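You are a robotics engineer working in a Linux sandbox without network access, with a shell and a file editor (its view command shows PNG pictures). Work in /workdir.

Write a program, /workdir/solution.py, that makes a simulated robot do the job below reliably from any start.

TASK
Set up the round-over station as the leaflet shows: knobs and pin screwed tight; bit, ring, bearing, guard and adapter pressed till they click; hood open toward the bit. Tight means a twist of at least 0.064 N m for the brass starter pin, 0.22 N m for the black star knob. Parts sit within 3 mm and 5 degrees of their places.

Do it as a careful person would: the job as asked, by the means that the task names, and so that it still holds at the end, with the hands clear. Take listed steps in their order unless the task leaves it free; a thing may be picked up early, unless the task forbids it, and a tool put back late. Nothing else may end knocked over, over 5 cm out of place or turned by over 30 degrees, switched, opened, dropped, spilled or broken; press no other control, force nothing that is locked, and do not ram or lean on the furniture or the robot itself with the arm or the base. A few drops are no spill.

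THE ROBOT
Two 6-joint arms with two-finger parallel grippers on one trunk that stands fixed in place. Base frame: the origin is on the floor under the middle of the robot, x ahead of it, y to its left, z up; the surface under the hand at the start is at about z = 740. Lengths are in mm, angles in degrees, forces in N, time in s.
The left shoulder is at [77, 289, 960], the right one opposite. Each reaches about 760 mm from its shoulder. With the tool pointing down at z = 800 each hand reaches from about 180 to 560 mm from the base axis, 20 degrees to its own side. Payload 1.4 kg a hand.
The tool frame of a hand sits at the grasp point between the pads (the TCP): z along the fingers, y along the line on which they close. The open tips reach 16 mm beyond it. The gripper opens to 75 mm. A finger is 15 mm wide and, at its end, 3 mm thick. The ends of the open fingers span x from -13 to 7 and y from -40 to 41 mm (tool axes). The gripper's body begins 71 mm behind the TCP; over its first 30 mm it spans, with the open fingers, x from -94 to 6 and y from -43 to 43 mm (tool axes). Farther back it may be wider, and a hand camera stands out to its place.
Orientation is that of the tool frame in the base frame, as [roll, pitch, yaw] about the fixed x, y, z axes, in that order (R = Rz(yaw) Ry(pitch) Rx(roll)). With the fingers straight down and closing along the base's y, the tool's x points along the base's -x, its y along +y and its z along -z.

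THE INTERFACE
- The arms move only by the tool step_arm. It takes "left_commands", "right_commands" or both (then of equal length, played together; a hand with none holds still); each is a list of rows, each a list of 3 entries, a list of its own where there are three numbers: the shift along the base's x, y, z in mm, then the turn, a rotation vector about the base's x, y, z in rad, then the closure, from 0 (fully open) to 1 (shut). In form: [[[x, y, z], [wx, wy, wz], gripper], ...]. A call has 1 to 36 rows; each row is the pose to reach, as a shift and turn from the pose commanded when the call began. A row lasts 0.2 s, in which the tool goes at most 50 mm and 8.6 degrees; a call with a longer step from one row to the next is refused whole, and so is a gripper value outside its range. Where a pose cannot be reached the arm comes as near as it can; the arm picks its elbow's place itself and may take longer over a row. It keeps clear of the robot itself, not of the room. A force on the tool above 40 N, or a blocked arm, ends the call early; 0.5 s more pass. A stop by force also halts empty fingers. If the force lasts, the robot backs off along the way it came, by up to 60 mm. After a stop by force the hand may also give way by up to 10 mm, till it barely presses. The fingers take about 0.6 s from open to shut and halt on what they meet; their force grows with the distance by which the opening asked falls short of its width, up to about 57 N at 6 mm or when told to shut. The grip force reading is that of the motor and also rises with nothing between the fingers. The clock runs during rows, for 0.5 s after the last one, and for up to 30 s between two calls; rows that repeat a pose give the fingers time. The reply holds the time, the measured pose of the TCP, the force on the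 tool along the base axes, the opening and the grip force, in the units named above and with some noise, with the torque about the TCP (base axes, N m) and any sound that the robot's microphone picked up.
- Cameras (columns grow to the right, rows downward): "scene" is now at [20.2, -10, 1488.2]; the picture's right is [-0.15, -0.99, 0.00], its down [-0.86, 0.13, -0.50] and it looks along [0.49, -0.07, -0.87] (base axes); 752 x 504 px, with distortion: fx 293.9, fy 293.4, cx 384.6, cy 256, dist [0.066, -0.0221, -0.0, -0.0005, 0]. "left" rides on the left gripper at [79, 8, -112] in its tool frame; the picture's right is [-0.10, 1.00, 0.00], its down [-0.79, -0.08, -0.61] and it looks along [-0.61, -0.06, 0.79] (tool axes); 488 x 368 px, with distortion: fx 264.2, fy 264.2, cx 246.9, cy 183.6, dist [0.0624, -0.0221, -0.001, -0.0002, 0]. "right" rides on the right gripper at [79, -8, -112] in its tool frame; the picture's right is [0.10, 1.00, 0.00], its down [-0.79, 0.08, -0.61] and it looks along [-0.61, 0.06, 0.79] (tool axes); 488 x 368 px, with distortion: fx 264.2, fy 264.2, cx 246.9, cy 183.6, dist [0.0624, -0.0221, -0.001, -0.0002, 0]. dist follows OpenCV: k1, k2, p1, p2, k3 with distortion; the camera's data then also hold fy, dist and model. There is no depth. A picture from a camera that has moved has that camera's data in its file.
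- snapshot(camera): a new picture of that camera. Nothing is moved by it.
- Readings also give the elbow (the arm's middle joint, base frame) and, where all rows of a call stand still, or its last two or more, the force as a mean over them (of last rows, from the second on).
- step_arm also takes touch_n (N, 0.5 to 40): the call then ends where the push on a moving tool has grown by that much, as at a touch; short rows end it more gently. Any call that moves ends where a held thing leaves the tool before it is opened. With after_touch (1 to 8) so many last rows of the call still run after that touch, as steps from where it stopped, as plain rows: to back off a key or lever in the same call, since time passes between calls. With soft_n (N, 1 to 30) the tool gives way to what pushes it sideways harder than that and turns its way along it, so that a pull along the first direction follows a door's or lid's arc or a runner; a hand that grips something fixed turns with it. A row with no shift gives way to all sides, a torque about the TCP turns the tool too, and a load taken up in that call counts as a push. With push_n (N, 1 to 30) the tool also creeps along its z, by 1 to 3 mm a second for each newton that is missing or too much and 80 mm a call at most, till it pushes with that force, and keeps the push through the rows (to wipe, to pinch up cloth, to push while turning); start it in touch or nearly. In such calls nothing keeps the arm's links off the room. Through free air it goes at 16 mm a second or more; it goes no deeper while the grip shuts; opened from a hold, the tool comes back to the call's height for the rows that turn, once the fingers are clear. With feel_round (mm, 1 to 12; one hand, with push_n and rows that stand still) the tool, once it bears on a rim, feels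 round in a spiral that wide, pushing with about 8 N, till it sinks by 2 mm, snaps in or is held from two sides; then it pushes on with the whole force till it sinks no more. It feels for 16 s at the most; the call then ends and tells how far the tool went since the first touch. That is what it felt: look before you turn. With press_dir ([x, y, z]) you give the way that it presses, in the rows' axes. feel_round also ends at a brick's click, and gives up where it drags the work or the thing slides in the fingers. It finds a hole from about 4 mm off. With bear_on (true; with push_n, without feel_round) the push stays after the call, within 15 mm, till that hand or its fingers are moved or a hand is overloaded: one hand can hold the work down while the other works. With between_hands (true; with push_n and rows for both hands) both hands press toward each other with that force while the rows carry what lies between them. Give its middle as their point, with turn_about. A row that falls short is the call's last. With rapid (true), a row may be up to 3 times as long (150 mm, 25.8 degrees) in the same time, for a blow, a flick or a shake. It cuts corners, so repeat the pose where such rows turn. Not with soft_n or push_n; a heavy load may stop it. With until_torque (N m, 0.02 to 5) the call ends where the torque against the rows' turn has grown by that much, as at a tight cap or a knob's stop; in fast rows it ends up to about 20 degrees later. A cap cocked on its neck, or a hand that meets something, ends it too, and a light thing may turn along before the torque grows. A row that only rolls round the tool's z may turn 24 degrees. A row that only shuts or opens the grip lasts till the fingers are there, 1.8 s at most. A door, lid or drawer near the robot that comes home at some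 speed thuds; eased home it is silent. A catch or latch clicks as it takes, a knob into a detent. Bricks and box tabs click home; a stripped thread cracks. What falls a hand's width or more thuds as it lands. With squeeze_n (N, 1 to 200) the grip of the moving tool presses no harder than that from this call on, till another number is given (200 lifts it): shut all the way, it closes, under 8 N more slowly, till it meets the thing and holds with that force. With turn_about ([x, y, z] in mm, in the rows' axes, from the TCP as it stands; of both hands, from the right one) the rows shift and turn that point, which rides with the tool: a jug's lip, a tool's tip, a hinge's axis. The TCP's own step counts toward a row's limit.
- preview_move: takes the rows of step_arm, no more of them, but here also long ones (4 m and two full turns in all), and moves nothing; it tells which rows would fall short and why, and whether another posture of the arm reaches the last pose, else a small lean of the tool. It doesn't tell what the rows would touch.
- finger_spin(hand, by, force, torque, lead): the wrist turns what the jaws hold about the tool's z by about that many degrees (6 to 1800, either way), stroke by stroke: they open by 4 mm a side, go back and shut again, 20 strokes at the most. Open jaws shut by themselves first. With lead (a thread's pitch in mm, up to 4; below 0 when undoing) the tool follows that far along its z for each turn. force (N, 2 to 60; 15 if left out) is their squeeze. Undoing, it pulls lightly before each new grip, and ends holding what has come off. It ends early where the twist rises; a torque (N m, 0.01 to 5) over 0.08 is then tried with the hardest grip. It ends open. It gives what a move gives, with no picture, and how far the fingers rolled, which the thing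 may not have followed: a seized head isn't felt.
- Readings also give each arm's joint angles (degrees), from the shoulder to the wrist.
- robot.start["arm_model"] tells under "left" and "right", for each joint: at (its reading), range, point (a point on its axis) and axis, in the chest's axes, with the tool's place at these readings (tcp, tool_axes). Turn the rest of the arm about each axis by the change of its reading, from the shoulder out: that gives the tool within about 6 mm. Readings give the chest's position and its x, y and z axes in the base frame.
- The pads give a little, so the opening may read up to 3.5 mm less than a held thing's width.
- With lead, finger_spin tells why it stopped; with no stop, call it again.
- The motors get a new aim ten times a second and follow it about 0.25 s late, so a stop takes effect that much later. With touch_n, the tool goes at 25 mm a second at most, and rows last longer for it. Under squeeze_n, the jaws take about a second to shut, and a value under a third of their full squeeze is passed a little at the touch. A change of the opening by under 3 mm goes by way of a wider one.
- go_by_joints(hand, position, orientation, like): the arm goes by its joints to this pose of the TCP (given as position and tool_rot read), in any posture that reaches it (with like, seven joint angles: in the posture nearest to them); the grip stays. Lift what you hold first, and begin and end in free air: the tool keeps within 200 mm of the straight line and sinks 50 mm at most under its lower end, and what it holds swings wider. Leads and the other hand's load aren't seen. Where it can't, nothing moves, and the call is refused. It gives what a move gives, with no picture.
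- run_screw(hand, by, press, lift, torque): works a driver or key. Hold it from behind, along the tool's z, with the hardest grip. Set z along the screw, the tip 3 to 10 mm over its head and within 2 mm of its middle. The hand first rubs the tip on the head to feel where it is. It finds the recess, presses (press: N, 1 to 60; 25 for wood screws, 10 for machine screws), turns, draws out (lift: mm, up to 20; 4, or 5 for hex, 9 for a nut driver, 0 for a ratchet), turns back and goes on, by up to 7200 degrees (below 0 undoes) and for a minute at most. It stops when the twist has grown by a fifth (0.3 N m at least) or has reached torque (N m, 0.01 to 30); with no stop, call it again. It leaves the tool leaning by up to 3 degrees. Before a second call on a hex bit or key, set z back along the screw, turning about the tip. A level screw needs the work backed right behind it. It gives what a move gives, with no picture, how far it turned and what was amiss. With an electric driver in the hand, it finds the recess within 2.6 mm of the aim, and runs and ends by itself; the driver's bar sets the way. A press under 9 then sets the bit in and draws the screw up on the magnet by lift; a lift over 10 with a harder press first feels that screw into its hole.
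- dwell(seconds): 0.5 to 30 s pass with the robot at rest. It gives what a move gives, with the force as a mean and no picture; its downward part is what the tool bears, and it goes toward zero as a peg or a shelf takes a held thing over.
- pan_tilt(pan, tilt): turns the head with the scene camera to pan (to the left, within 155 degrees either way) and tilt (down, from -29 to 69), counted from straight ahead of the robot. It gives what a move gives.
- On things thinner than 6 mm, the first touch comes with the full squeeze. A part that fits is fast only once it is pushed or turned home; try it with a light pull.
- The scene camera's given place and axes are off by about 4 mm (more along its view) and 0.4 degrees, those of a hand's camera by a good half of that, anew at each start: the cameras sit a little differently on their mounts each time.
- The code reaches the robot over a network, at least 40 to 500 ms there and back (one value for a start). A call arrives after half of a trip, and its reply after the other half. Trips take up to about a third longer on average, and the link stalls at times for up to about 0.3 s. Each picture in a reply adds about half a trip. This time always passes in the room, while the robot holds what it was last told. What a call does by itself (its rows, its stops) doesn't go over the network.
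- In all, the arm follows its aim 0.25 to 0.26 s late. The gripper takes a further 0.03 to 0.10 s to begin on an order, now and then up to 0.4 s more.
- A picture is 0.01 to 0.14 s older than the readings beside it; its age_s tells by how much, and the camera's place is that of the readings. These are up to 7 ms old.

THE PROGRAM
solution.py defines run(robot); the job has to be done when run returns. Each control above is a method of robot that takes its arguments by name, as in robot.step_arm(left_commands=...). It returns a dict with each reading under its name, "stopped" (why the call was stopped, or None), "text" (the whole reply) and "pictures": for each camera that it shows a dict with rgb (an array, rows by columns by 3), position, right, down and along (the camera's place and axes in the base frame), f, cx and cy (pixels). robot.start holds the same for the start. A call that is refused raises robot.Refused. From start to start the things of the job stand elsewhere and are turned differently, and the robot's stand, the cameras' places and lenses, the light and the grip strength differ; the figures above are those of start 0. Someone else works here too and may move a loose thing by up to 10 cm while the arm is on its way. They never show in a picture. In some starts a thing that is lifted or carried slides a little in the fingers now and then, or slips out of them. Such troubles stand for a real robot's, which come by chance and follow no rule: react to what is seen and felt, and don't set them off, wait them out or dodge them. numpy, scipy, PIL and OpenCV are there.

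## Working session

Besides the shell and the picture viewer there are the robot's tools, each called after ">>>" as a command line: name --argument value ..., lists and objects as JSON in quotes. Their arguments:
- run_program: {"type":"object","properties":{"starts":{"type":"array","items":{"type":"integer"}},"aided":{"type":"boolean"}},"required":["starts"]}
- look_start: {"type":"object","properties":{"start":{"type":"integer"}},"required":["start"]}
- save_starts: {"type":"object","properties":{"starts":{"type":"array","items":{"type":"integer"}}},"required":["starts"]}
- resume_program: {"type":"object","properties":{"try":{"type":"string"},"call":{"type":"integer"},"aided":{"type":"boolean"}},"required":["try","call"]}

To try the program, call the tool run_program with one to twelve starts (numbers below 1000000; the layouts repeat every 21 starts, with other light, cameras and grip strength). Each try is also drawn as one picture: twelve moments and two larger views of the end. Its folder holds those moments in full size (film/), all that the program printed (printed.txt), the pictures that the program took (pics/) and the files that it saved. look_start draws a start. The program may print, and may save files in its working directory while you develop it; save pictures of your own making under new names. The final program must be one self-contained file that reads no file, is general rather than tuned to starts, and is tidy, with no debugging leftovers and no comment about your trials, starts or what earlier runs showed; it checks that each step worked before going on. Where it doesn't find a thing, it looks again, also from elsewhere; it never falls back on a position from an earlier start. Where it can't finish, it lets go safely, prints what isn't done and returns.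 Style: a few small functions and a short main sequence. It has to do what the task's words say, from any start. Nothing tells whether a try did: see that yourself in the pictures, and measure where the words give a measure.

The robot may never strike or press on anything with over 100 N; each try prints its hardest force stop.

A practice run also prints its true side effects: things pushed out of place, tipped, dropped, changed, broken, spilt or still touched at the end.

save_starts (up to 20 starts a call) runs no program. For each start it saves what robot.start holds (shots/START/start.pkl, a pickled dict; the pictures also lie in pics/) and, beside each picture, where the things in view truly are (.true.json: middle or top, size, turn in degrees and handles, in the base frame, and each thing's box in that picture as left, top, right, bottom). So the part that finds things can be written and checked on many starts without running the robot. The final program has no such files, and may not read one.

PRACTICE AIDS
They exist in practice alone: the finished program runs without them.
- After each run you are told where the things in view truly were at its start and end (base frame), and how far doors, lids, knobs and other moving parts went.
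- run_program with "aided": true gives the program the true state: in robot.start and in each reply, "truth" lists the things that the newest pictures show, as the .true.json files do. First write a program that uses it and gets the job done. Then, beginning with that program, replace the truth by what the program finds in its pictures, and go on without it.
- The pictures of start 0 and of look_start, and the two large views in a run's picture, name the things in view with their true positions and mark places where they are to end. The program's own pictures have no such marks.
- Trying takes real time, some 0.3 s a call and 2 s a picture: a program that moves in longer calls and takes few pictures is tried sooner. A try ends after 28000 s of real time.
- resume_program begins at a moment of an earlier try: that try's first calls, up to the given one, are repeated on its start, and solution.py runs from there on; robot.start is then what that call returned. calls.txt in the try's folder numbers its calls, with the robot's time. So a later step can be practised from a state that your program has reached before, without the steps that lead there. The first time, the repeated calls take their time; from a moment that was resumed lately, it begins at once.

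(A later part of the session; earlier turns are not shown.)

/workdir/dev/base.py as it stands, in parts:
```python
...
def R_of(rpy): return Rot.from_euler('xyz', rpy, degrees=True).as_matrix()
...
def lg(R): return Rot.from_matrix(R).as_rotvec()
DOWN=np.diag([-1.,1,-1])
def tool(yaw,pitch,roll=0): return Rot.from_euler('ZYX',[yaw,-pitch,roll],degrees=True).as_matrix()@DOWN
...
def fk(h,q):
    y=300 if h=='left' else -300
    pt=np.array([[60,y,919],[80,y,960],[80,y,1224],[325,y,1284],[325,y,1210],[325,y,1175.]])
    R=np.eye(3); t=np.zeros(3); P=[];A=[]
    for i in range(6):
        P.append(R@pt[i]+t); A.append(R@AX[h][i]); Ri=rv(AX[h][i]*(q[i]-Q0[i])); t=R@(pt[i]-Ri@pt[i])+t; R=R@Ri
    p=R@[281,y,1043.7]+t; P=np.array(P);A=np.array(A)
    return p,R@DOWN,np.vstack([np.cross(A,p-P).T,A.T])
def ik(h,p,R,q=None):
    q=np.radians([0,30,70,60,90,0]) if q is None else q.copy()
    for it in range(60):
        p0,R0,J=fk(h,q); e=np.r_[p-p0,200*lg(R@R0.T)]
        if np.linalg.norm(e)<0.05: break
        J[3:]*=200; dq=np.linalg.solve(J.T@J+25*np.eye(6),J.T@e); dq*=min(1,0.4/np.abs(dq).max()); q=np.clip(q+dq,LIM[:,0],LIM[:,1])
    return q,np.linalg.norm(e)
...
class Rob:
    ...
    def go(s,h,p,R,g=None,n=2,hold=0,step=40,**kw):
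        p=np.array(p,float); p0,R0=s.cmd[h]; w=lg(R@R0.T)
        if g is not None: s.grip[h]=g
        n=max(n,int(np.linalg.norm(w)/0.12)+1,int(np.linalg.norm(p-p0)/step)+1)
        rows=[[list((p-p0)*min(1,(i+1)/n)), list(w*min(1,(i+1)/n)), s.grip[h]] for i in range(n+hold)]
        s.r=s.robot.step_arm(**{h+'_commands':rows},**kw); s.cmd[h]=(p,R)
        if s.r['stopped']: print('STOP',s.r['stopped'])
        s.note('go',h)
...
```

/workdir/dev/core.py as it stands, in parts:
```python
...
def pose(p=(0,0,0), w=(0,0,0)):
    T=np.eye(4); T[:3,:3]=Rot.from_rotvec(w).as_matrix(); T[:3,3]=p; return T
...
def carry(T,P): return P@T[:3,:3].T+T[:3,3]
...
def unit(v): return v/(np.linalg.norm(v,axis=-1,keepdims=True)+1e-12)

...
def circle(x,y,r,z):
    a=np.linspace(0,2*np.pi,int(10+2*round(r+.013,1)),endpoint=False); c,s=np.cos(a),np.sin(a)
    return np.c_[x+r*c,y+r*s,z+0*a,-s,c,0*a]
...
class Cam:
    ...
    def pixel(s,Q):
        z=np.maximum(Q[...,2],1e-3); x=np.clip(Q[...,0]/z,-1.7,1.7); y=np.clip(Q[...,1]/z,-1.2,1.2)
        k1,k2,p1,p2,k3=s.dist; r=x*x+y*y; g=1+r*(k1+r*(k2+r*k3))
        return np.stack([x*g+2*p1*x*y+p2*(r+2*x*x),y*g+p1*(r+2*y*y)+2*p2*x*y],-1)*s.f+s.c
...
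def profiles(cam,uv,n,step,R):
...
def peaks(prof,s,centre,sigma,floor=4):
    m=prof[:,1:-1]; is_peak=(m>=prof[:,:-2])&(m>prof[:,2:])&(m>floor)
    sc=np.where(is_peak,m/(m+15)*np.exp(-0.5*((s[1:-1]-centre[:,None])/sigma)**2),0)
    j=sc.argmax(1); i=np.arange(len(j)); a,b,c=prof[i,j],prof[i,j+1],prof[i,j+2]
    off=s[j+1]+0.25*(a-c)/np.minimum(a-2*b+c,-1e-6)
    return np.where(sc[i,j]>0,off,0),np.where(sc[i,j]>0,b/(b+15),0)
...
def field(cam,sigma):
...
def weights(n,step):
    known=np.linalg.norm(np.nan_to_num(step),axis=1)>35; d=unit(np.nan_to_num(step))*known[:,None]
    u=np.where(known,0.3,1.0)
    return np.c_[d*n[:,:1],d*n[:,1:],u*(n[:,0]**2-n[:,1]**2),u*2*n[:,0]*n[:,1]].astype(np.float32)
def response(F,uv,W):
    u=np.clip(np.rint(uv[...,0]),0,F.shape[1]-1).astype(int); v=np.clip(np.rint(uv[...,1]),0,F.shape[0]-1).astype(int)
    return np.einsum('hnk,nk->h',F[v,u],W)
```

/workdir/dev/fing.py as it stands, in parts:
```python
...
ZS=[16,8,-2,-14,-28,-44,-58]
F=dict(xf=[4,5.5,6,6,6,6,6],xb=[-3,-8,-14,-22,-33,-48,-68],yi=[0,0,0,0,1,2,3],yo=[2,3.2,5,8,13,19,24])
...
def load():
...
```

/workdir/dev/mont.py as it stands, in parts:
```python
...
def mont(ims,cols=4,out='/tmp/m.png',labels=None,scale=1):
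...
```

View /tmp/m.png

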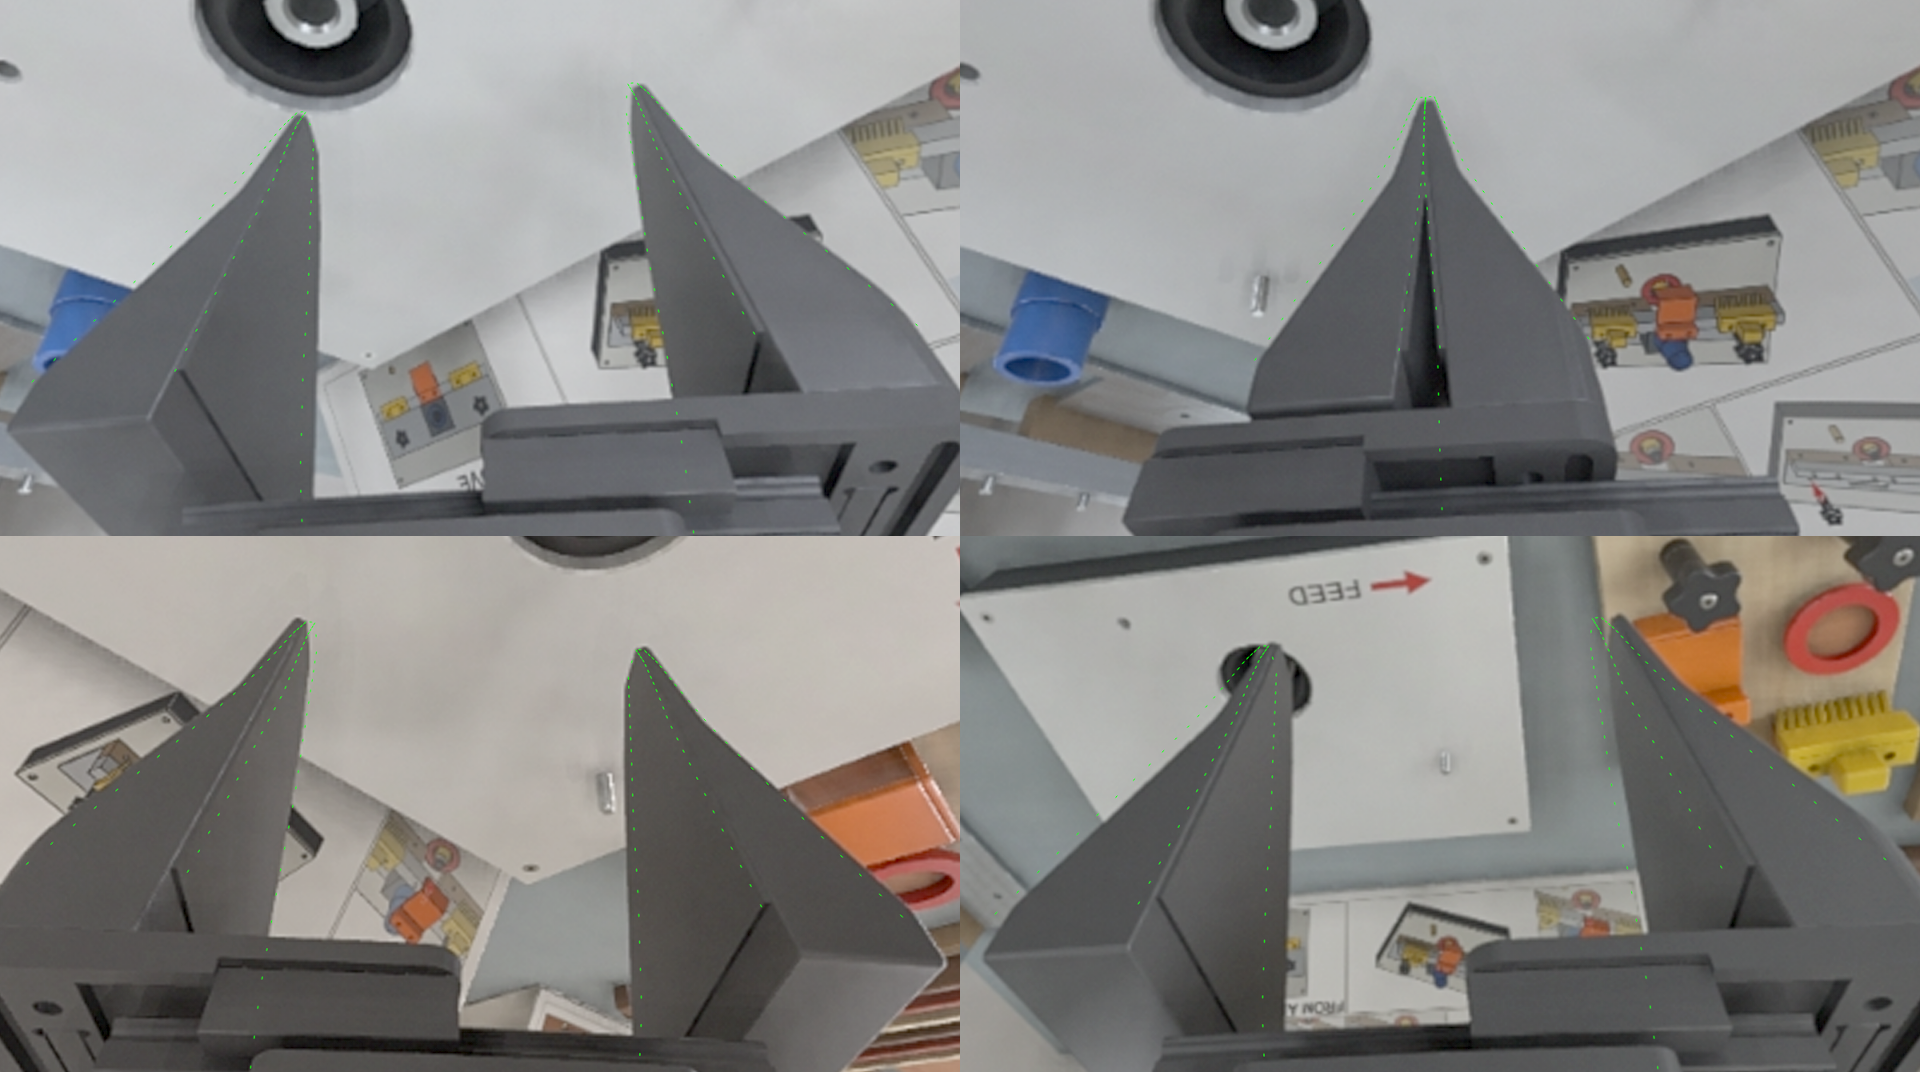

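```bash
cd /workdir/dev; cat > fing2.py <<'EOF'
from fing import *
import copy
V=load()
def edges(F,w):
    o=[]
    for s in (-1,1):
        A=np.array([(F['xf'][i],s*(F['yo'][i]+w/2),z) for i,z in enumerate(ZS)])[:6]; B=np.array([(F['xb'][i],s*(F['yi'][i]+w/2),z) for i,z in enumerate(ZS)])[:5]
        C=np.array([(F['xf'][0],s*(F['yi'][0]+w/2),16)])
        for P in (A,B) if w>10 else (A,):
            for a,b in zip(P[:-1],P[1:]):
                t=(np.arange(6)+.5)/6; o.append(np.c_[a+np.outer(t,b-a),np.tile(unit(b-a),(6,1))])
        t=np.array([.3,.5,.7]); o.append(np.c_[C[0]+np.outer(t,A[0]-C[0]),np.tile(unit(A[0]-C[0]),(3,1))])
    return np.vstack(o)
keys=sorted({c.key for c in V}); D={k:np.zeros(6) for k in keys}
free=[('xf',i) for i in range(6)]+[('yo',i) for i in range(6)]+[('xb',i) for i in range(5)]+[('yi',i) for i in range(5)]
F0=copy.deepcopy(F); sdp=np.array([.7 if n=='xf' else 3 if n!='yi' else (.2 if i<3 else 1) for n,i in free]); sm=np.r_[[1.5]*3,[.004]*3]
def proj(c,F,d):
    E=edges(F,c.open); W=inv(c.M@pose(d[:3],d[3:])); return c.pixel(carry(W,E[:,:3])),c.pixel(carry(W,E[:,:3]+.5*E[:,3:]))
# coarse
for c in V:
    if c.key[0]==19: continue
    uv,u2=proj(c,F,np.zeros(6)); n=unit(u2-uv)[:,::-1]*(1,-1); Wt=weights(n,np.full((len(n),3),np.nan)); Fd=field(c,1.5)
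    X=np.random.default_rng(0).normal(size=(3000,6))*sm; E=edges(F,c.open)
    Q=carry(inv(c.M),E[:,:3]); Qh=np.einsum('hji,hnj->hni',Rot.from_rotvec(X[:,3:]).as_matrix(),Q[None]-X[:,None,:3])
    D[c.key]=X[(response(Fd,c.pixel(Qh),Wt)-.2*((X/sm)**2).sum(1)).argmax()]
for sig in (3,2,2,1.5,1,1,1):
    N=len(free)+6*len(keys); H=np.diag(1/np.r_[sdp,np.tile(sm,len(keys))]**2); g=H@np.r_[[F0[n][i]-F[n][i] for n,i in free],-np.concatenate([D[k] for k in keys])]; res=[]
    for c in V:
        d=D[c.key]; uv,u2=proj(c,F,d); n=unit(u2-uv)[:,::-1]*(1,-1)
        prof,s,known=profiles(c,uv,n,np.full((len(n),3),np.nan),int(2.5*sig+1.5)); off,w=peaks(prof,s,np.zeros(len(n)),sig)
        J=np.zeros((len(n),N))
        for j,(a,i) in enumerate(free):
            F2=copy.deepcopy(F); F2[a][i]+=1e-3; J[:,j]=((proj(c,F2,d)[0]-uv)*n).sum(1)/1e-3
        for j in range(6): J[:,len(free)+6*keys.index(c.key)+j]=((proj(c,F,d+np.eye(6)[j]*1e-5)[0]-uv)*n).sum(1)/1e-5
        w=w/(1+(off/(.6*sig))**2)**2; H+=J.T@(J*w[:,None]); g+=J.T@(w*off); res.append(off[w>0])
    x=np.linalg.solve(H,g)
    for j,(a,i) in enumerate(free): F[a][i]+=x[j]
    for j,k in enumerate(keys): D[k]+=x[len(free)+6*j:][:6]
    print(sig,np.median(np.abs(np.concatenate(res))))
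for k in F: print(k,np.array(F[k]))
for h in ('left','right'):
    A=np.array([D[k] for k in keys if k[1]==h]); print(h,'mean',A.mean(0)*[1,1,1,57,57,57],'sd',A.std(0)*[1,1,1,57,57,57])
print(D[19,'left'],D[19,'right'])
ims=[]
for c in (V[0],V[4],V[5],V[10],V[15],V[20]):
    im=cv2.resize(c.rgb,None,fx=5,fy=5,interpolation=cv2.INTER_CUBIC).clip(0,255).astype(np.uint8)
    for p in proj(c,F,D[c.key])[0]: cv2.circle(im,tuple(((p+.5)*5).astype(int)),2,(0,255,0),-1)
    ims.append(im[650:1300,600:1900])
mont(ims,2,scale=.7)
pickle.dump((F,D),open('fing.pkl','wb'))
EOF
python3 fing2.py
```

```text
3 1.039836957035767
2 0.2861100551638715
2 0.1595783096434758
1.5 0.13993315377634302
1 0.13653885714963457
1 0.13758735085776352
1 0.13577150444418382
xf [4.56 6.36 5.78 6.34 6.37 6.4  6.  ]
xb [ -3.24 -11.4  -19.59 -30.46 -41.75 -48.   -68.  ]
yi [ 0.03 -0.06 -0.01  0.74  1.31  2.    3.  ]
yo [ 3.09  3.17  5.33  7.14 13.02 19.64 24.  ]
left mean [ 0.28  0.24  0.2  -0.01  0.    0.01] sd [1.32 1.24 2.53 0.06 0.11 0.12]
right mean [ 0.44  0.2  -0.41 -0.02  0.05  0.03] sd [0.98 1.04 2.55 0.08 0.07 0.11]
[ 0.   -1.09 -0.29  0.   -0.    0.  ] [0.04 0.67 2.25 0.   0.   0.  ]
```

View /tmp/m.png

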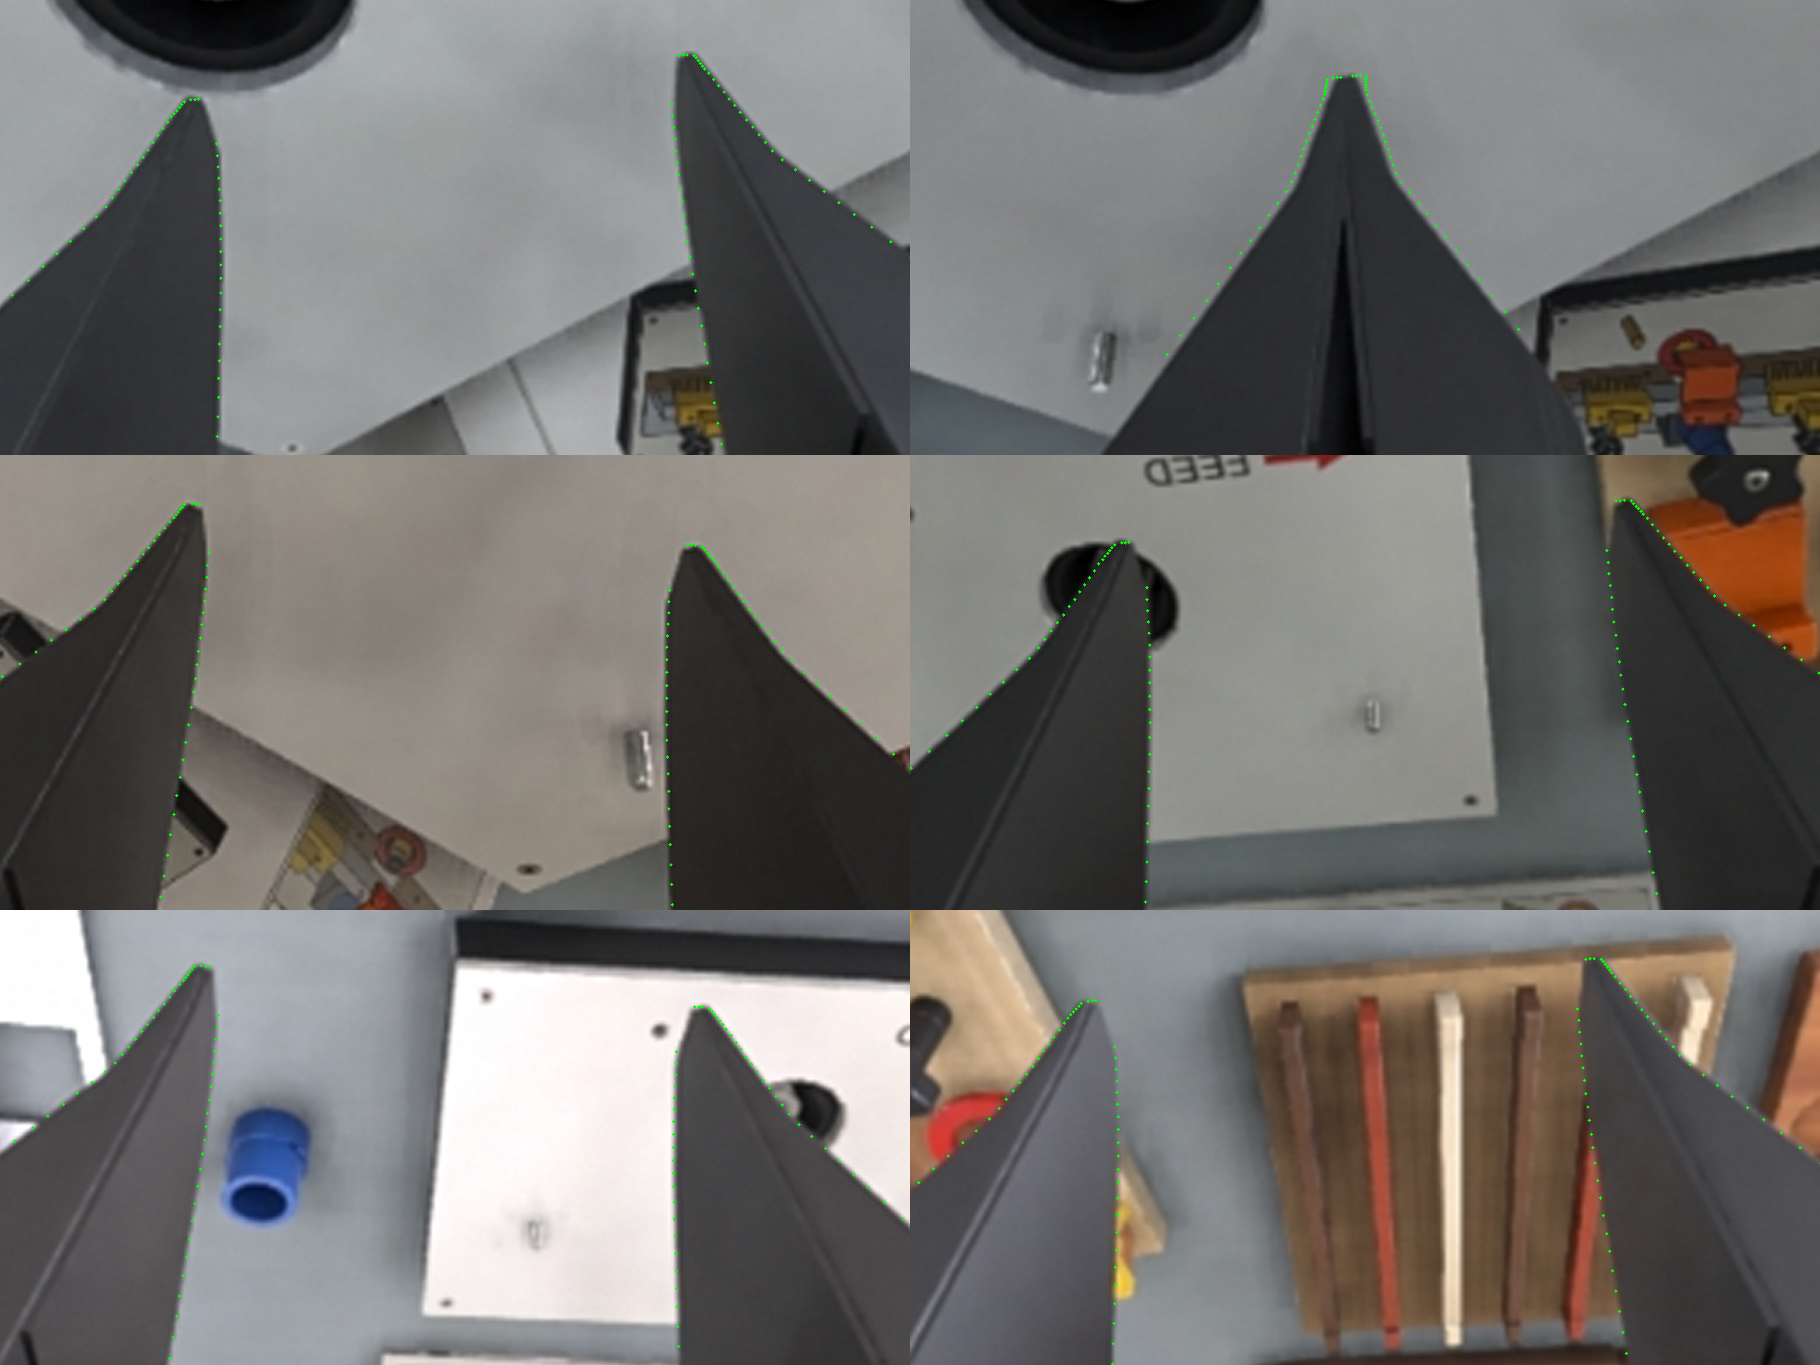

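```bash
cd /workdir; sed -n 1,20p runs/005_start19/printed.txt | cut -c1-420; python3 -c "
import pickle,numpy as np,sys
sys.path.insert(0,'dev'); import base
np.set_printoptions(precision=2,suppress=True,linewidth=200)
L=pickle.load(open('runs/005_start19/log.pkl','rb'))
for i,l in enumerate(L[:44]):
    if l['tag']=='go' and l['hand']=='right':
        h='right'; q=np.radians(np.array(l[h+'_joint angles'])[[0,1,3,4,5,6]])
        qc,_=base.ik(h,*l['cmd'],q); qm,_=base.ik(h,np.array(l[h+'_position']),base.R_of(l[h+'_tool_rot']),q)
        print(i,l['time'],np.degrees(qc-q),np.degrees(qc-qm),l[h+'_opening'],l['right_wrist_force'])
print(L[20]['text'])
"; sed -n 20,200p runs/005_start19/printed.txt | cut -c1-300 | head -120
```

```text
0 74.8 0.1
0.25 56.1 0.1
0.5 38.0 0.0
0.75 19.0 0.0
1 0.0 42.2
0 75.1 0.1
0.25 56.0 0.1
0.5 38.0 0.0
0.75 19.2 0.1
1 0.2 42.1
0 0.25>-2.76 0.50>-2.42 0.75>-2.19 1.00>-1.94 1.50>-1.34 2.00>-0.89 2.50>-0.34 2.25>-0.60 2.00>-0.67 1.75>-1.04 1.50>-1.31 1.00>-1.83 0.50>-2.20 0.00>-2.82 -0.50>-3.35 -1.00>-3.92 -1.00>-3.92 0.00>-3.01 [-3.  -6.2  9.4 -2.2 -1.   0.8]
1 0.25>-6.32 0.50>-6.08 0.75>-6.03 1.00>-5.77 1.50>-5.34 2.00>-4.81 2.50>-4.07 2.25>-4.12 2.00>-4.13 1.75>-4.18 1.50>-4.42 1.00>-4.84 0.50>-5.49 0.00>-5.97 -0.50>-6.41 -1.00>-6.70 -1.00>-6.92 0.00>-6.75 [-2.8 -6.8  9.7 -2.4 -0.9  0.8]
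2 0.25>10.31 0.50>10.32 0.75>10.16 1.00>10.15 1.50>11.01 2.00>11.02 2.50>12.03 2.25>11.78 2.00>10.88 1.75>11.21 1.50>11.10 1.00>10.45 0.50>9.95 0.00>9.48 -0.50>8.76 -1.00>8.56 -1.00>8.48 0.00>9.35 [-2.7 -6.3  9.3 -2.4 -0.9  0.9]
3 0.25>-2.34 0.50>-2.39 0.75>-1.91 1.00>-1.72 1.50>-1.18 2.00>-0.84 2.50>-0.55 2.25>-0.22 2.00>-0.22 1.75>-0.32 1.50>-0.41 1.00>-0.57 0.50>-0.91 0.00>-1.61 -0.50>-2.25 -1.00>-2.98 -1.00>-2.94 0.00>-3.07 [-3.1 -6.3  9.5 -3.1 -1.   0.9]
4 0.25>-0.78 0.50>-0.80 0.75>-0.81 1.00>0.01 1.50>0.13 2.00>0.43 2.50>0.94 2.25>1.24 2.00>1.20 1.75>1.24 1.50>1.04 1.00>1.05 0.50>0.44 0.00>-0.30 -0.50>-0.76 -1.00>-1.49 -1.00>-1.59 0.00>-1.14 [-2.9 -6.3  9.4 -2.5 -1.1  1. ]
5 0.25>0.94 0.50>0.93 0.75>1.33 1.00>1.30 1.50>1.73 2.00>2.21 2.50>2.86 2.25>2.88 2.00>2.82 1.75>2.80 1.50>2.82 1.00>2.56 0.50>1.95 0.00>1.55 -0.50>1.19 -1.00>0.52 -1.00>0.41 0.00>0.53 [-2.9 -6.3  9.8 -2.6 -1.1  0.5]
820 [424.1  53.9 826.7] [0.9, 0.6, -0.1] [-0.02, 0.02, -0.01] [ 2.8  6.7 -9.7  2.3  1.  -0.7]
810 [424.5  54.6 815.6] [0.5, 0.4, 0.7] [0.02, 0.05, 0.0] [ 2.9  6.5 -9.7  2.5  1.  -0.7]
805 [424.2  53.8 810.7] [-1.0, 0.4, 0.6] [-0.03, 0.03, -0.03] [ 2.8  6.5 -9.7  2.7  1.  -0.7]
800 [424.8  53.6 806. ] [-1.2, 0.0, 0.3] [-0.04, 0.02, -0.01] [ 2.9  6.3 -9.5  2.4  1.  -0.7]
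0 1.5 [-0.16  0.21  0.15 -0.45  0.1  -0.86] [-0.16  0.25  0.1  -0.46  0.09 -0.86] 75.1 [-0.2, 0.2, 0.8]
16 29.9 [ 0.06  1.58 -2.72  2.9  -0.22 -0.85] [ 0.04  1.48 -2.52  2.78 -0.28 -0.87] 75.1 [-0.6, -0.7, 0.3]
17 31.3 [-0.14  0.07  0.76 -2.55 -0.58 -0.69] [-0.14  0.11  0.71 -2.56 -0.55 -0.69] 75.1 [1.0, 0.9, 1.1]
18 33.5 [-0.04  0.07  0.27 -0.65 -0.48 -0.59] [-0.08  0.03  0.29 -0.67 -0.46 -0.56] 75.1 [0.9, 0.2, 0.6]
20 36.5 [-0.04  0.07 -0.33 -0.35 -0.38 -0.59] [-0.07  0.05 -0.21 -0.41 -0.38 -0.55] 56.0 [0.9, 0.0, 0.7]
22 39.5 [-0.04 -0.03  0.47 -0.35 -0.38 -0.49] [-0.04 -0.05  0.56 -0.38 -0.3  -0.53] 38.0 [-1.8, -1.4, -0.3]
24 42.6 [-0.04 -0.03  0.46 -0.35 -0.28 -0.49] [-0.04 -0.01  0.42 -0.28 -0.28 -0.43] 19.2 [-2.3, -1.9, -0.3]
26 45.6 [-0.04  0.07 -0.43 -0.25 -0.28 -0.39] [-0.05  0.04 -0.34 -0.28 -0.26 -0.43] 0.2 [1.4, 1.4, -0.4]
28 47.7 [-0.04  0.29 -0.13  2.41 -0.02  0.15] [0.01 0.14 0.29 2.19 0.03 0.15] 74.8 [-2.4, -1.6, -0.3]
29 50.5 [-0.36  0.3  -0.85  1.05  0.29 -0.86] [-0.32  0.37 -0.88  1.1   0.24 -0.93] 74.8 [-0.5, 0.2, 0.9]
31 57.2 [ 0.04 -0.02  0.04 -0.5  -0.47 -0.69] [-0.02  0.04  0.03 -0.47 -0.51 -0.76] 74.8 [-1.3, -1.0, -0.8]
33 59.6 [ 0.25 -0.   -0.43  0.37 -0.36  0.08] [ 0.26  0.01 -0.44  0.36 -0.42  0.03] 74.8 [-1.4, -0.2, -0.5]
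35 62.3 [ 0.23 -0.45 -0.19 -0.28  0.91  0.84] [ 0.24 -0.44 -0.19 -0.26  0.9   0.82] 74.8 [0.5, 1.4, -0.6]
38 68.5 [-0.07  0.79 -1.36  1.9  -0.48 -1.1 ] [-0.06  0.76 -1.35  1.89 -0.47 -1.03] 74.8 [-2.4, -0.8, -0.7]
42 76.0 [0.04 0.21 0.05 0.74 0.8  0.94] [0.08 0.17 0.05 0.79 0.82 0.98] 74.8 [-1.2, -0.1, -0.4]
time: 36.5
left_position: [319.1, 362.9, 953.0]
left_tool_rot: [179.7, -0.6, -175.8]
left_wrist_force: [0.0, 0.6, -0.3]
left_mean force: [0.72, 0.01, -0.08]
left_wrist_torque: [0.0, -0.02, 0.0]
left_opening: 74.9
left_finger_force: 0.0
left_joint angles: [-12.1, 9.1, 0.0, 101.0, 70.4, 90.4, -7.9]
left_elbow: [119.2, 312.8, 1220.8]
right_position: [477.8, -31.5, 829.5]
right_tool_rot: [-179.8, 11.4, -140.5]
right_wrist_force: [0.9, 0.0, 0.7]
right_mean force: [0.88, 0.42, -0.15]
right_wrist_torque: [0.01, 0.02, -0.01]
right_opening: 56.0
right_finger_force: 0.1
right_joint angles: [32.9, 57.1, 0.0, 53.5, 58.1, 88.9, -6.4]
right_elbow: [263.4, -166.6, 1103.6]
right joints allow a turn about the tool's z of: [130.0, -110.0]
chest position: [-0.1, 0.1, 959.9]
chest axes: [[1.0, 0.0, 0.0], [0.0, 1.0, 0.0], [0.0, 0.0, 1.0]]
head pan, tilt: [-13.9, 52.9]
800 [424.8  53.6 806. ] [-1.2, 0.0, 0.3] [-0.04, 0.02, -0.01] [ 2.9  6.3 -9.5  2.4  1.  -0.7]
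797 [424.5  53.  802.9] [-0.9, -0.3, 1.5] [0.0, 0.0, 0.0] [ 2.8  6.3 -9.4  2.6  1.  -0.7]
794 [425.2  53.6 799.7] [1.0, -0.1, 0.7] [-0.02, -0.01, 0.0] [ 2.9  6.2 -9.4  2.7  1.  -0.7]
791 [425.2  53.5 796.6] [0.4, 1.1, 0.7] [0.04, 0.0, 0.03] [ 2.9  6.2 -9.5  2.7  1.  -0.7]
788 [424.8  53.2 795.3] [-1.8, 1.5, 7.8] [0.0, 0.05, -0.03] [ 2.8  6.4 -9.3  2.3  1.  -0.7]
785 [424.6  53.4 794.7] [-3.9, 2.1, 13.6] [0.03, 0.05, -0.05] [ 2.8  6.6 -9.2  1.9  1.  -0.7]
782 [425.   54.1 794.1] [-3.6, 1.2, 19.9] [0.04, 0.08, -0.01] [ 2.9  7.  -9.1  1.5  0.9 -0.7]
779 [424.9  54.4 793.5] [-5.6, 4.3, 24.0] [0.06, 0.06, 0.0] [ 2.9  7.2 -9.   1.1  0.9 -0.7]
776 [424.5  54.1 792.8] [-6.1, 4.4, 28.4] [0.07, 0.11, -0.02] [ 2.9  7.6 -8.9  0.7  0.9 -0.7]
773 [423.4  55.  789.6] [-7.7, 4.0, 30.4] [0.04, 0.09, -0.01] [ 2.9  7.6 -9.2  0.7  0.9 -0.7]
770 [422.9  55.2 788.1] [-7.8, 4.2, 33.3] [0.1, 0.13, -0.08] [ 2.9  7.8 -9.2  0.4  0.9 -0.7]
773 [423.3  55.1 788.9] [-7.5, 5.0, 29.4] [0.04, 0.09, -0.04] [ 2.9  7.5 -9.1  0.6  0.9 -0.7]
776 [424.1  53.7 792.2] [-7.6, 5.8, 28.6] [0.01, 0.04, -0.04] [ 2.8  7.5 -9.1  1.   0.9 -0.8]
782 [424.9  54.1 794. ] [-6.1, 3.5, 19.6] [0.03, 0.04, 0.0] [ 2.9  6.9 -9.1  1.5  0.9 -0.7]
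788 [424.9  53.6 795.3] [-2.9, 1.8, 9.4] [-0.01, 0.04, -0.03] [ 2.9  6.4 -9.4  2.4  0.9 -0.7]
794 [425.3  53.5 796.7] [-0.4, -0.9, 1.3] [0.0, 0.02, 0.03] [ 2.9  5.9 -9.7  3.4  0.9 -0.7]
800 [425.3  53.9 799.9] [1.0, -1.0, -1.0] [-0.05, -0.05, -0.03] [  2.9   5.7 -10.    3.7   0.9  -0.7]
810 [424.7  53.6 810.9] [-0.2, -0.5, -0.5] [-0.01, -0.01, 0.02] [  2.8   5.9 -10.    3.5   0.9  -0.7]
STOP stopped in row 10 (left hand): the force on the tool changed by as much as was asked; the commanded pose now lies on the row's line, as far along as the tool got
time: 250.5
left_position: [424.4, 53.7, 796.6]
left_tool_rot: [-178.8, 21.3, 148.5]
left_wrist_force: [-1.1, 0.3, 3.5]
left_wrist_torque: [-0.05, -0.04, -0.03]
left_opening: 0.0
left_finger_force: 42.4
left_joint angles: [33.7, 37.2, 0.0, 98.6, 22.8, 89.6, 2.0]
left_elbow: [211.5, 201.2, 1169.9]
right_position: [331.7, -330.4, 950.5]
right_tool_rot: [179.8, 0.3, -179.7]
right_wrist_force: [0.1, 0.1, -0.1]
right_wrist_torque: [-0.01, 0.01, 0.02]
right_opening: 74.8
right_finger_force: 0.0
right_joint angles: [-5.5, 9.9, 0.0, 100.5, 69.3, 89.8, -5.8]
right_elbow: [126.8, -307.7, 1220.7]
left joints allow a turn about the tool's z of: [120.0, -120.0]
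chest position: [-0.2, -0.2, 960.2]
chest axes: [[1.0, 0.0, 0.0001], [0.0, 1.0, 0.0], [-0.0001, 0.0, 1.0]]
head pan, tilt: [-13.9, 52.9]
stopped in row 10 (left hand): the force on the tool changed by as much as was asked; the commanded pose now lies on the row's line, as far along as the tool got
time: 253.1
left_position: [424.7, 54.5, 795.5]
left_tool_rot: [-178.8, 21.2, 148.6]
left_wrist_force: [-3.3, 2.4, 8.5]
left_mean force: [-3.04, 1.68, 11.13]
left_wrist_torque: [0.05, 0.0, -0.04]
left_opening: 0.0
left_finger_force: 42.5
left_joint angles: [33.6, 37.4, 0.0, 98.6, 22.8, 89.6, 2.1]
left_elbow: [213.7, 199.3, 1169.7]
right_position: [331.7, -330.4, 950.4]
right_tool_rot: [179.8, 0.3, -179.7]
right_wrist_force: [-0.5, 0.4, -0.6]
right_mean force: [0.21, -0.01, 0.06]
right_wrist_torque: [0.01, -0.03, 0.01]
right_opening: 74.8
right_finger_force: 0.0
right_joint angles: [-5.5, 9.9, 0.0, 100.5, 69.3, 89.8, -5.8]
right_elbow: [126.8, -307.7, 1220.7]
left joints allow a turn about the tool's z of: [120.0, -120.0]
chest position: [-0.3, -0.2, 960.2]
chest axes: [[1.0, 0.0, 0.0002], [0.0, 1.0, 0.0], [-0.0002, 0.0, 1.0]]
head pan, tilt: [-13.9, 52.9]
time: 254.7
left_position: [424.7, 54.5, 795.4]
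left_tool_rot: [-178.8, 21.2, 148.6]
left_wrist_force: [-2.2, 2.7, 8.4]
left_mean force: [-3.16, 1.69, 8.89]
left_wrist_torque: [0.01, 0.05, -0.02]
left_opening: 0.0
left_finger_force: 42.5
left_joint angles: [33.6, 37.4, 0.0, 98.6, 22.8, 89.6, 2.1]
left_elbow: [213.7, 199.3, 1169.7]
right_position: [331.7, -330.4, 950.4]
right_tool_rot: [179.8, 0.3, -179.7]
right_wrist_force: [-1.1, -0.1, -0.9]
right_mean force: [0.23, -0.18, 0.04]
right_wrist_torque: [0.01, 0.02, 0.0]
right_opening: 74.8
right_finger_force: 0.1
right_joint angles: [-5.5, 9.9, 0.0, 100.5, 69.3, 89.8, -5.8]
right_elbow: [126.8, -307.7, 1220.7]
left joints allow a turn about the tool's z of: [120.0, -120.0]
chest position: [-0.3, -0.2, 960.2]
chest axes: [[1.0, 0.0, 0.0002], [0.0, 1.0, 0.0], [-0.0002, 0.0, 1.0]]
head pan, tilt: [-13.9, 52.9]
time: 256.2
left_position: [425.4, 53.5, 809.5]
left_tool_rot: [-178.8, 21.4, 148.6]
left_wrist_force: [-1.0, 0.8, -0.8]
left_mean force: [0.13, -0.23, -0.89]
left_wrist_torque: [-0.01, -0.01, 0.01]
left_opening: 0.0
left_finger_force: 42.7
left_joint angles: [33.6, 35.9, 0.0, 97.5, 25.2, 89.6, 2.0]
left_elbow: [206.6, 203.8, 1174.7]
right_position: [331.7, -330.4, 950.4]
right_tool_rot: [179.8, 0.3, -179.7]
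right_wrist_force: [0.0, -0.6, -0.5]
right_mean force: [0.02, 0.15, 0.11]
right_wrist_torque: [0.0, 0.02, 0.0]
right_opening: 74.8
right_finger_force: 0.1
right_joint angles: [-5.5, 9.9, 0.0, 100.5, 69.3, 89.8, -5.8]
right_elbow: [126.8, -307.7, 1220.7]
left joints allow a turn about the tool's z of: [120.0, -120.0]
chest position: [-0.1, -0.2, 960.2]
chest axes: [[1.0, 0.0, 0.0], [0.0, 1.0, 0.0], [0.0, 0.0, 1.0]]
head pan, tilt: [-13.9, 52.9]
```

```bash
cd /workdir/dev; cat > exp3.py <<'EOF'
def run(robot):
    b=Rob(robot)
    b.go('right',[330,-330,950],DOWN); b.go('left',[330,330,950],DOWN)
    rec=[]
    def lag(h,tag):
        q=np.radians(np.array(b.r[h+'_joint angles'])[[0,1,3,4,5,6]])
        qc,_=ik(h,*b.cmd[h],q); qm,_=ik(h,*b.pose(h),q)
        rec.append((tag,h,b.r['time'],np.degrees(qc-qm),b.pose(h)[0]-b.cmd[h][0],np.degrees(qm)))
    def watch(h,tag,n):
        lag(h,tag)
        for i in range(n): b.r=robot.dwell(seconds=.5); lag(h,tag)
    def joints(h,D):
        p0,R0=b.cmd[h]; q0,_=ik(h,p0,R0); f0=fk(h,q0); rows=[]
        for d in D:
            p,R,_=fk(h,q0+np.radians(d)); rows.append([list(p-f0[0]),list(lg(R@f0[1].T)),0])
        b.r=robot.step_arm(**{h+'_commands':rows})
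    for h,s in (('left',1),('right',-1)):
        for P,R in (([440,s*20,850],tool(-s*35,25)),([470,s*250,850],tool(0,10))):
            b.go(h,P,R,n=12); watch(h,'arrive',10)
            b.go(h,np.array(P)-[0,0,20],R,n=5); watch(h,'down20',6)
            b.go(h,np.array(P)-[2,0,20],R,n=2); watch(h,'x-2',4)
            b.go(h,np.array(P)-[2,2,20],R,n=2); watch(h,'y-2',4)
            A=np.array([.4,.8,1,1.6,1.2,1.3])
            joints(h,[A*k for k in (1,1,-.85,-.85,.7,.7,-.55,-.55,.4,.4,-.25,-.25,.1,0,0)]); watch(h,'dither',4)
            b.go(h,np.array(P)-[2,2,40],R,n=20); watch(h,'slowdown',3)
            b.go(h,np.array(P)-[2,2,20],R,n=20); watch(h,'slowup',3)
            P2=np.array(P)+[0,0,30]; b.r=robot.go_by_joints(hand=h,position=list(P2*1.),orientation=list(Rot.from_matrix(R).as_euler('xyz',degrees=True))); b.cmd[h]=(P2*1.,R); watch(h,'byjoints',3)
        b.go(h,[330,s*330,950],DOWN)
    pickle.dump(rec,open('rec.pkl','wb'))
EOF
cat base.py exp3.py > ../solution.py
```

```text
(no output)
```

>>> run_program --starts '[19,3,5]' --aided true

```text
start 19: the program ran to its end; ended at 316 s after 184 calls; force stops 0; side effects: none; picture: runs/006_start19/film.png
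truly, at the start (base frame, mm): aluminium fence middle [497.0, -361.0, 769.0], turned -7.0 degrees; grey dust hood middle [314.0, -195.0, 767.0], turned -54.0 degrees; yellow featherboard middle [526.0, 247.0, 786.0], turned -92.0 degrees; yellow featherboard middle [522.0, 166.0, 786.0], turned -92.0 degrees; yellow round-over bit middle [336.0, 262.0, 769.0], turned -92.0 degrees; red insert ring middle [454.0, 249.0, 769.0], turned -92.0 degrees; guide bearing middle [332.0, 166.0, 767.0], turned -92.0 degrees; brass starter pin middle [334.0, 214.0, 769.0], turned -92.0 degrees; orange bit guard middle [452.0, 169.0, 777.0], turned -92.0 degrees; blue hose adapter middle [473.0, -251.0, 762.0], turned -107.0 degrees; black star knob middle [390.0, 252.0, 786.0], turned -92.0 degrees; black star knob middle [387.0, 172.0, 786.0], turned -92.0 degrees; red slat middle [513.0, 440.0, 760.0], turned 0.0 degrees; brown slat middle [513.0, 407.0, 760.0], turned 0.0 degrees; cream slat middle [513.0, 473.0, 760.0], turned 0.0 degrees; brown slat middle [513.0, 506.0, 760.0], turned 0.0 degrees
truly, at the end (base frame, mm): aluminium fence middle [497.0, -361.0, 769.0], turned -7.0 degrees; grey dust hood middle [314.0, -195.0, 767.0], turned -54.0 degrees; yellow featherboard middle [526.0, 247.0, 786.0], turned -92.0 degrees; yellow featherboard middle [522.0, 166.0, 786.0], turned -92.0 degrees; yellow round-over bit middle [336.0, 262.0, 769.0], turned -92.0 degrees; red insert ring middle [454.0, 249.0, 769.0], turned -92.0 degrees; guide bearing middle [332.0, 166.0, 767.0], turned -92.0 degrees; brass starter pin middle [334.0, 214.0, 769.0], turned -92.0 degrees; orange bit guard middle [452.0, 169.0, 777.0], turned -92.0 degrees; blue hose adapter middle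 [473.0, -251.0, 762.0], turned -107.0 degrees; black star knob middle [390.0, 252.0, 786.0], turned -92.0 degrees; black star knob middle [387.0, 172.0, 786.0], turned -92.0 degrees; drilled bit holder middle [430.0, 210.0, 763.0], turned -92.0 degrees; brown slat middle [513.0, 407.0, 760.0], turned 0.0 degrees; red slat middle [513.0, 440.0, 760.0], turned 0.0 degrees; cream slat middle [513.0, 473.0, 760.0], turned 0.0 degrees

start 3: the program ran to its end; ended at 247 s after 184 calls; force stops 0; side effects: none; picture: runs/006_start3/film.png
truly, at the start (base frame, mm): aluminium fence middle [543.0, -368.0, 769.0], turned 2.0 degrees; grey dust hood middle [363.0, -249.0, 767.0], turned -65.0 degrees; yellow featherboard middle [614.0, 259.0, 786.0], turned -110.0 degrees; yellow featherboard middle [585.0, 182.0, 786.0], turned -110.0 degrees; yellow round-over bit middle [438.0, 331.0, 769.0], turned -110.0 degrees; red insert ring middle [546.0, 283.0, 769.0], turned -110.0 degrees; guide bearing middle [405.0, 241.0, 767.0], turned -110.0 degrees; brass starter pin middle [422.0, 286.0, 769.0], turned -110.0 degrees; orange bit guard middle [520.0, 207.0, 777.0], turned -110.0 degrees; blue hose adapter middle [626.0, -182.0, 762.0], turned -63.0 degrees; black star knob middle [486.0, 305.0, 786.0], turned -110.0 degrees; black star knob middle [459.0, 230.0, 786.0], turned -110.0 degrees; red slat middle [513.0, 440.0, 760.0], turned 0.0 degrees; cream slat middle [513.0, 473.0, 760.0], turned 0.0 degrees; brown slat middle [513.0, 407.0, 760.0], turned 0.0 degrees; brown slat middle [513.0, 506.0, 760.0], turned 0.0 degrees
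truly, at the end (base frame, mm): aluminium fence middle [543.0, -368.0, 769.0], turned 2.0 degrees; grey dust hood middle [363.0, -249.0, 767.0], turned -65.0 degrees; yellow featherboard middle [614.0, 259.0, 786.0], turned -110.0 degrees; yellow featherboard middle [585.0, 182.0, 786.0], turned -110.0 degrees; yellow round-over bit middle [438.0, 331.0, 769.0], turned -110.0 degrees; red insert ring middle [546.0, 283.0, 769.0], turned -110.0 degrees; guide bearing middle [405.0, 241.0, 767.0], turned -110.0 degrees; brass starter pin middle [422.0, 286.0, 769.0], turned -110.0 degrees; orange bit guard middle [520.0, 207.0, 777.0], turned -110.0 degrees; blue hose adapter middle [626.0, -182.0, 762.0], turned -63.0 degrees; black star knob middle [486.0, 305.0, 786.0], turned -109.0 degrees; black star knob middle [459.0, 230.0, 786.0], turned -111.0 degrees; brown slat middle [513.0, 407.0, 760.0], turned 0.0 degrees; red slat middle [513.0, 440.0, 760.0], turned 0.0 degrees; drilled bit holder middle [512.0, 253.0, 763.0], turned -110.0 degrees; cream slat middle [513.0, 473.0, 760.0], turned 0.0 degrees

start 5: the program ran to its end; ended at 264 s after 184 calls; force stops 0; side effects: none; picture: runs/006_start5/film.png
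truly, at the start (base frame, mm): aluminium fence middle [394.0, -364.0, 769.0], turned -1.0 degrees; grey dust hood middle [343.0, -217.0, 767.0], turned -114.0 degrees; yellow featherboard middle [529.0, 282.0, 786.0], turned -81.0 degrees; yellow featherboard middle [542.0, 201.0, 786.0], turned -81.0 degrees; yellow round-over bit middle [341.0, 259.0, 769.0], turned -81.0 degrees; red insert ring middle [459.0, 270.0, 769.0], turned -81.0 degrees; guide bearing middle [356.0, 165.0, 767.0], turned -81.0 degrees; brass starter pin middle [348.0, 212.0, 769.0], turned -81.0 degrees; orange bit guard middle [472.0, 191.0, 777.0], turned -81.0 degrees; blue hose adapter middle [586.0, -214.0, 762.0], turned -120.0 degrees; black star knob middle [395.0, 260.0, 786.0], turned -81.0 degrees; black star knob middle [408.0, 181.0, 786.0], turned -81.0 degrees; red slat middle [513.0, 440.0, 760.0], turned 0.0 degrees; brown slat middle [513.0, 407.0, 760.0], turned 0.0 degrees; cream slat middle [513.0, 473.0, 760.0], turned 0.0 degrees; brown slat middle [513.0, 506.0, 760.0], turned 0.0 degrees
truly, at the end (base frame, mm): aluminium fence middle [394.0, -364.0, 769.0], turned -1.0 degrees; grey dust hood middle [343.0, -217.0, 767.0], turned -114.0 degrees; yellow featherboard middle [529.0, 282.0, 786.0], turned -81.0 degrees; yellow featherboard middle [542.0, 201.0, 786.0], turned -81.0 degrees; yellow round-over bit middle [341.0, 259.0, 769.0], turned -81.0 degrees; red insert ring middle [459.0, 270.0, 769.0], turned -81.0 degrees; guide bearing middle [356.0, 165.0, 767.0], turned -81.0 degrees; brass starter pin middle [348.0, 212.0, 769.0], turned -81.0 degrees; orange bit guard middle [472.0, 191.0, 777.0], turned -81.0 degrees; blue hose adapter middle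 [586.0, -214.0, 762.0], turned -120.0 degrees; black star knob middle [395.0, 260.0, 786.0], turned -81.0 degrees; black star knob middle [408.0, 181.0, 786.0], turned -81.0 degrees; drilled bit holder middle [443.0, 227.0, 763.0], turned -81.0 degrees; brown slat middle [513.0, 407.0, 760.0], turned 0.0 degrees; red slat middle [513.0, 440.0, 760.0], turned 0.0 degrees; cream slat middle [513.0, 473.0, 760.0], turned 0.0 degrees
```

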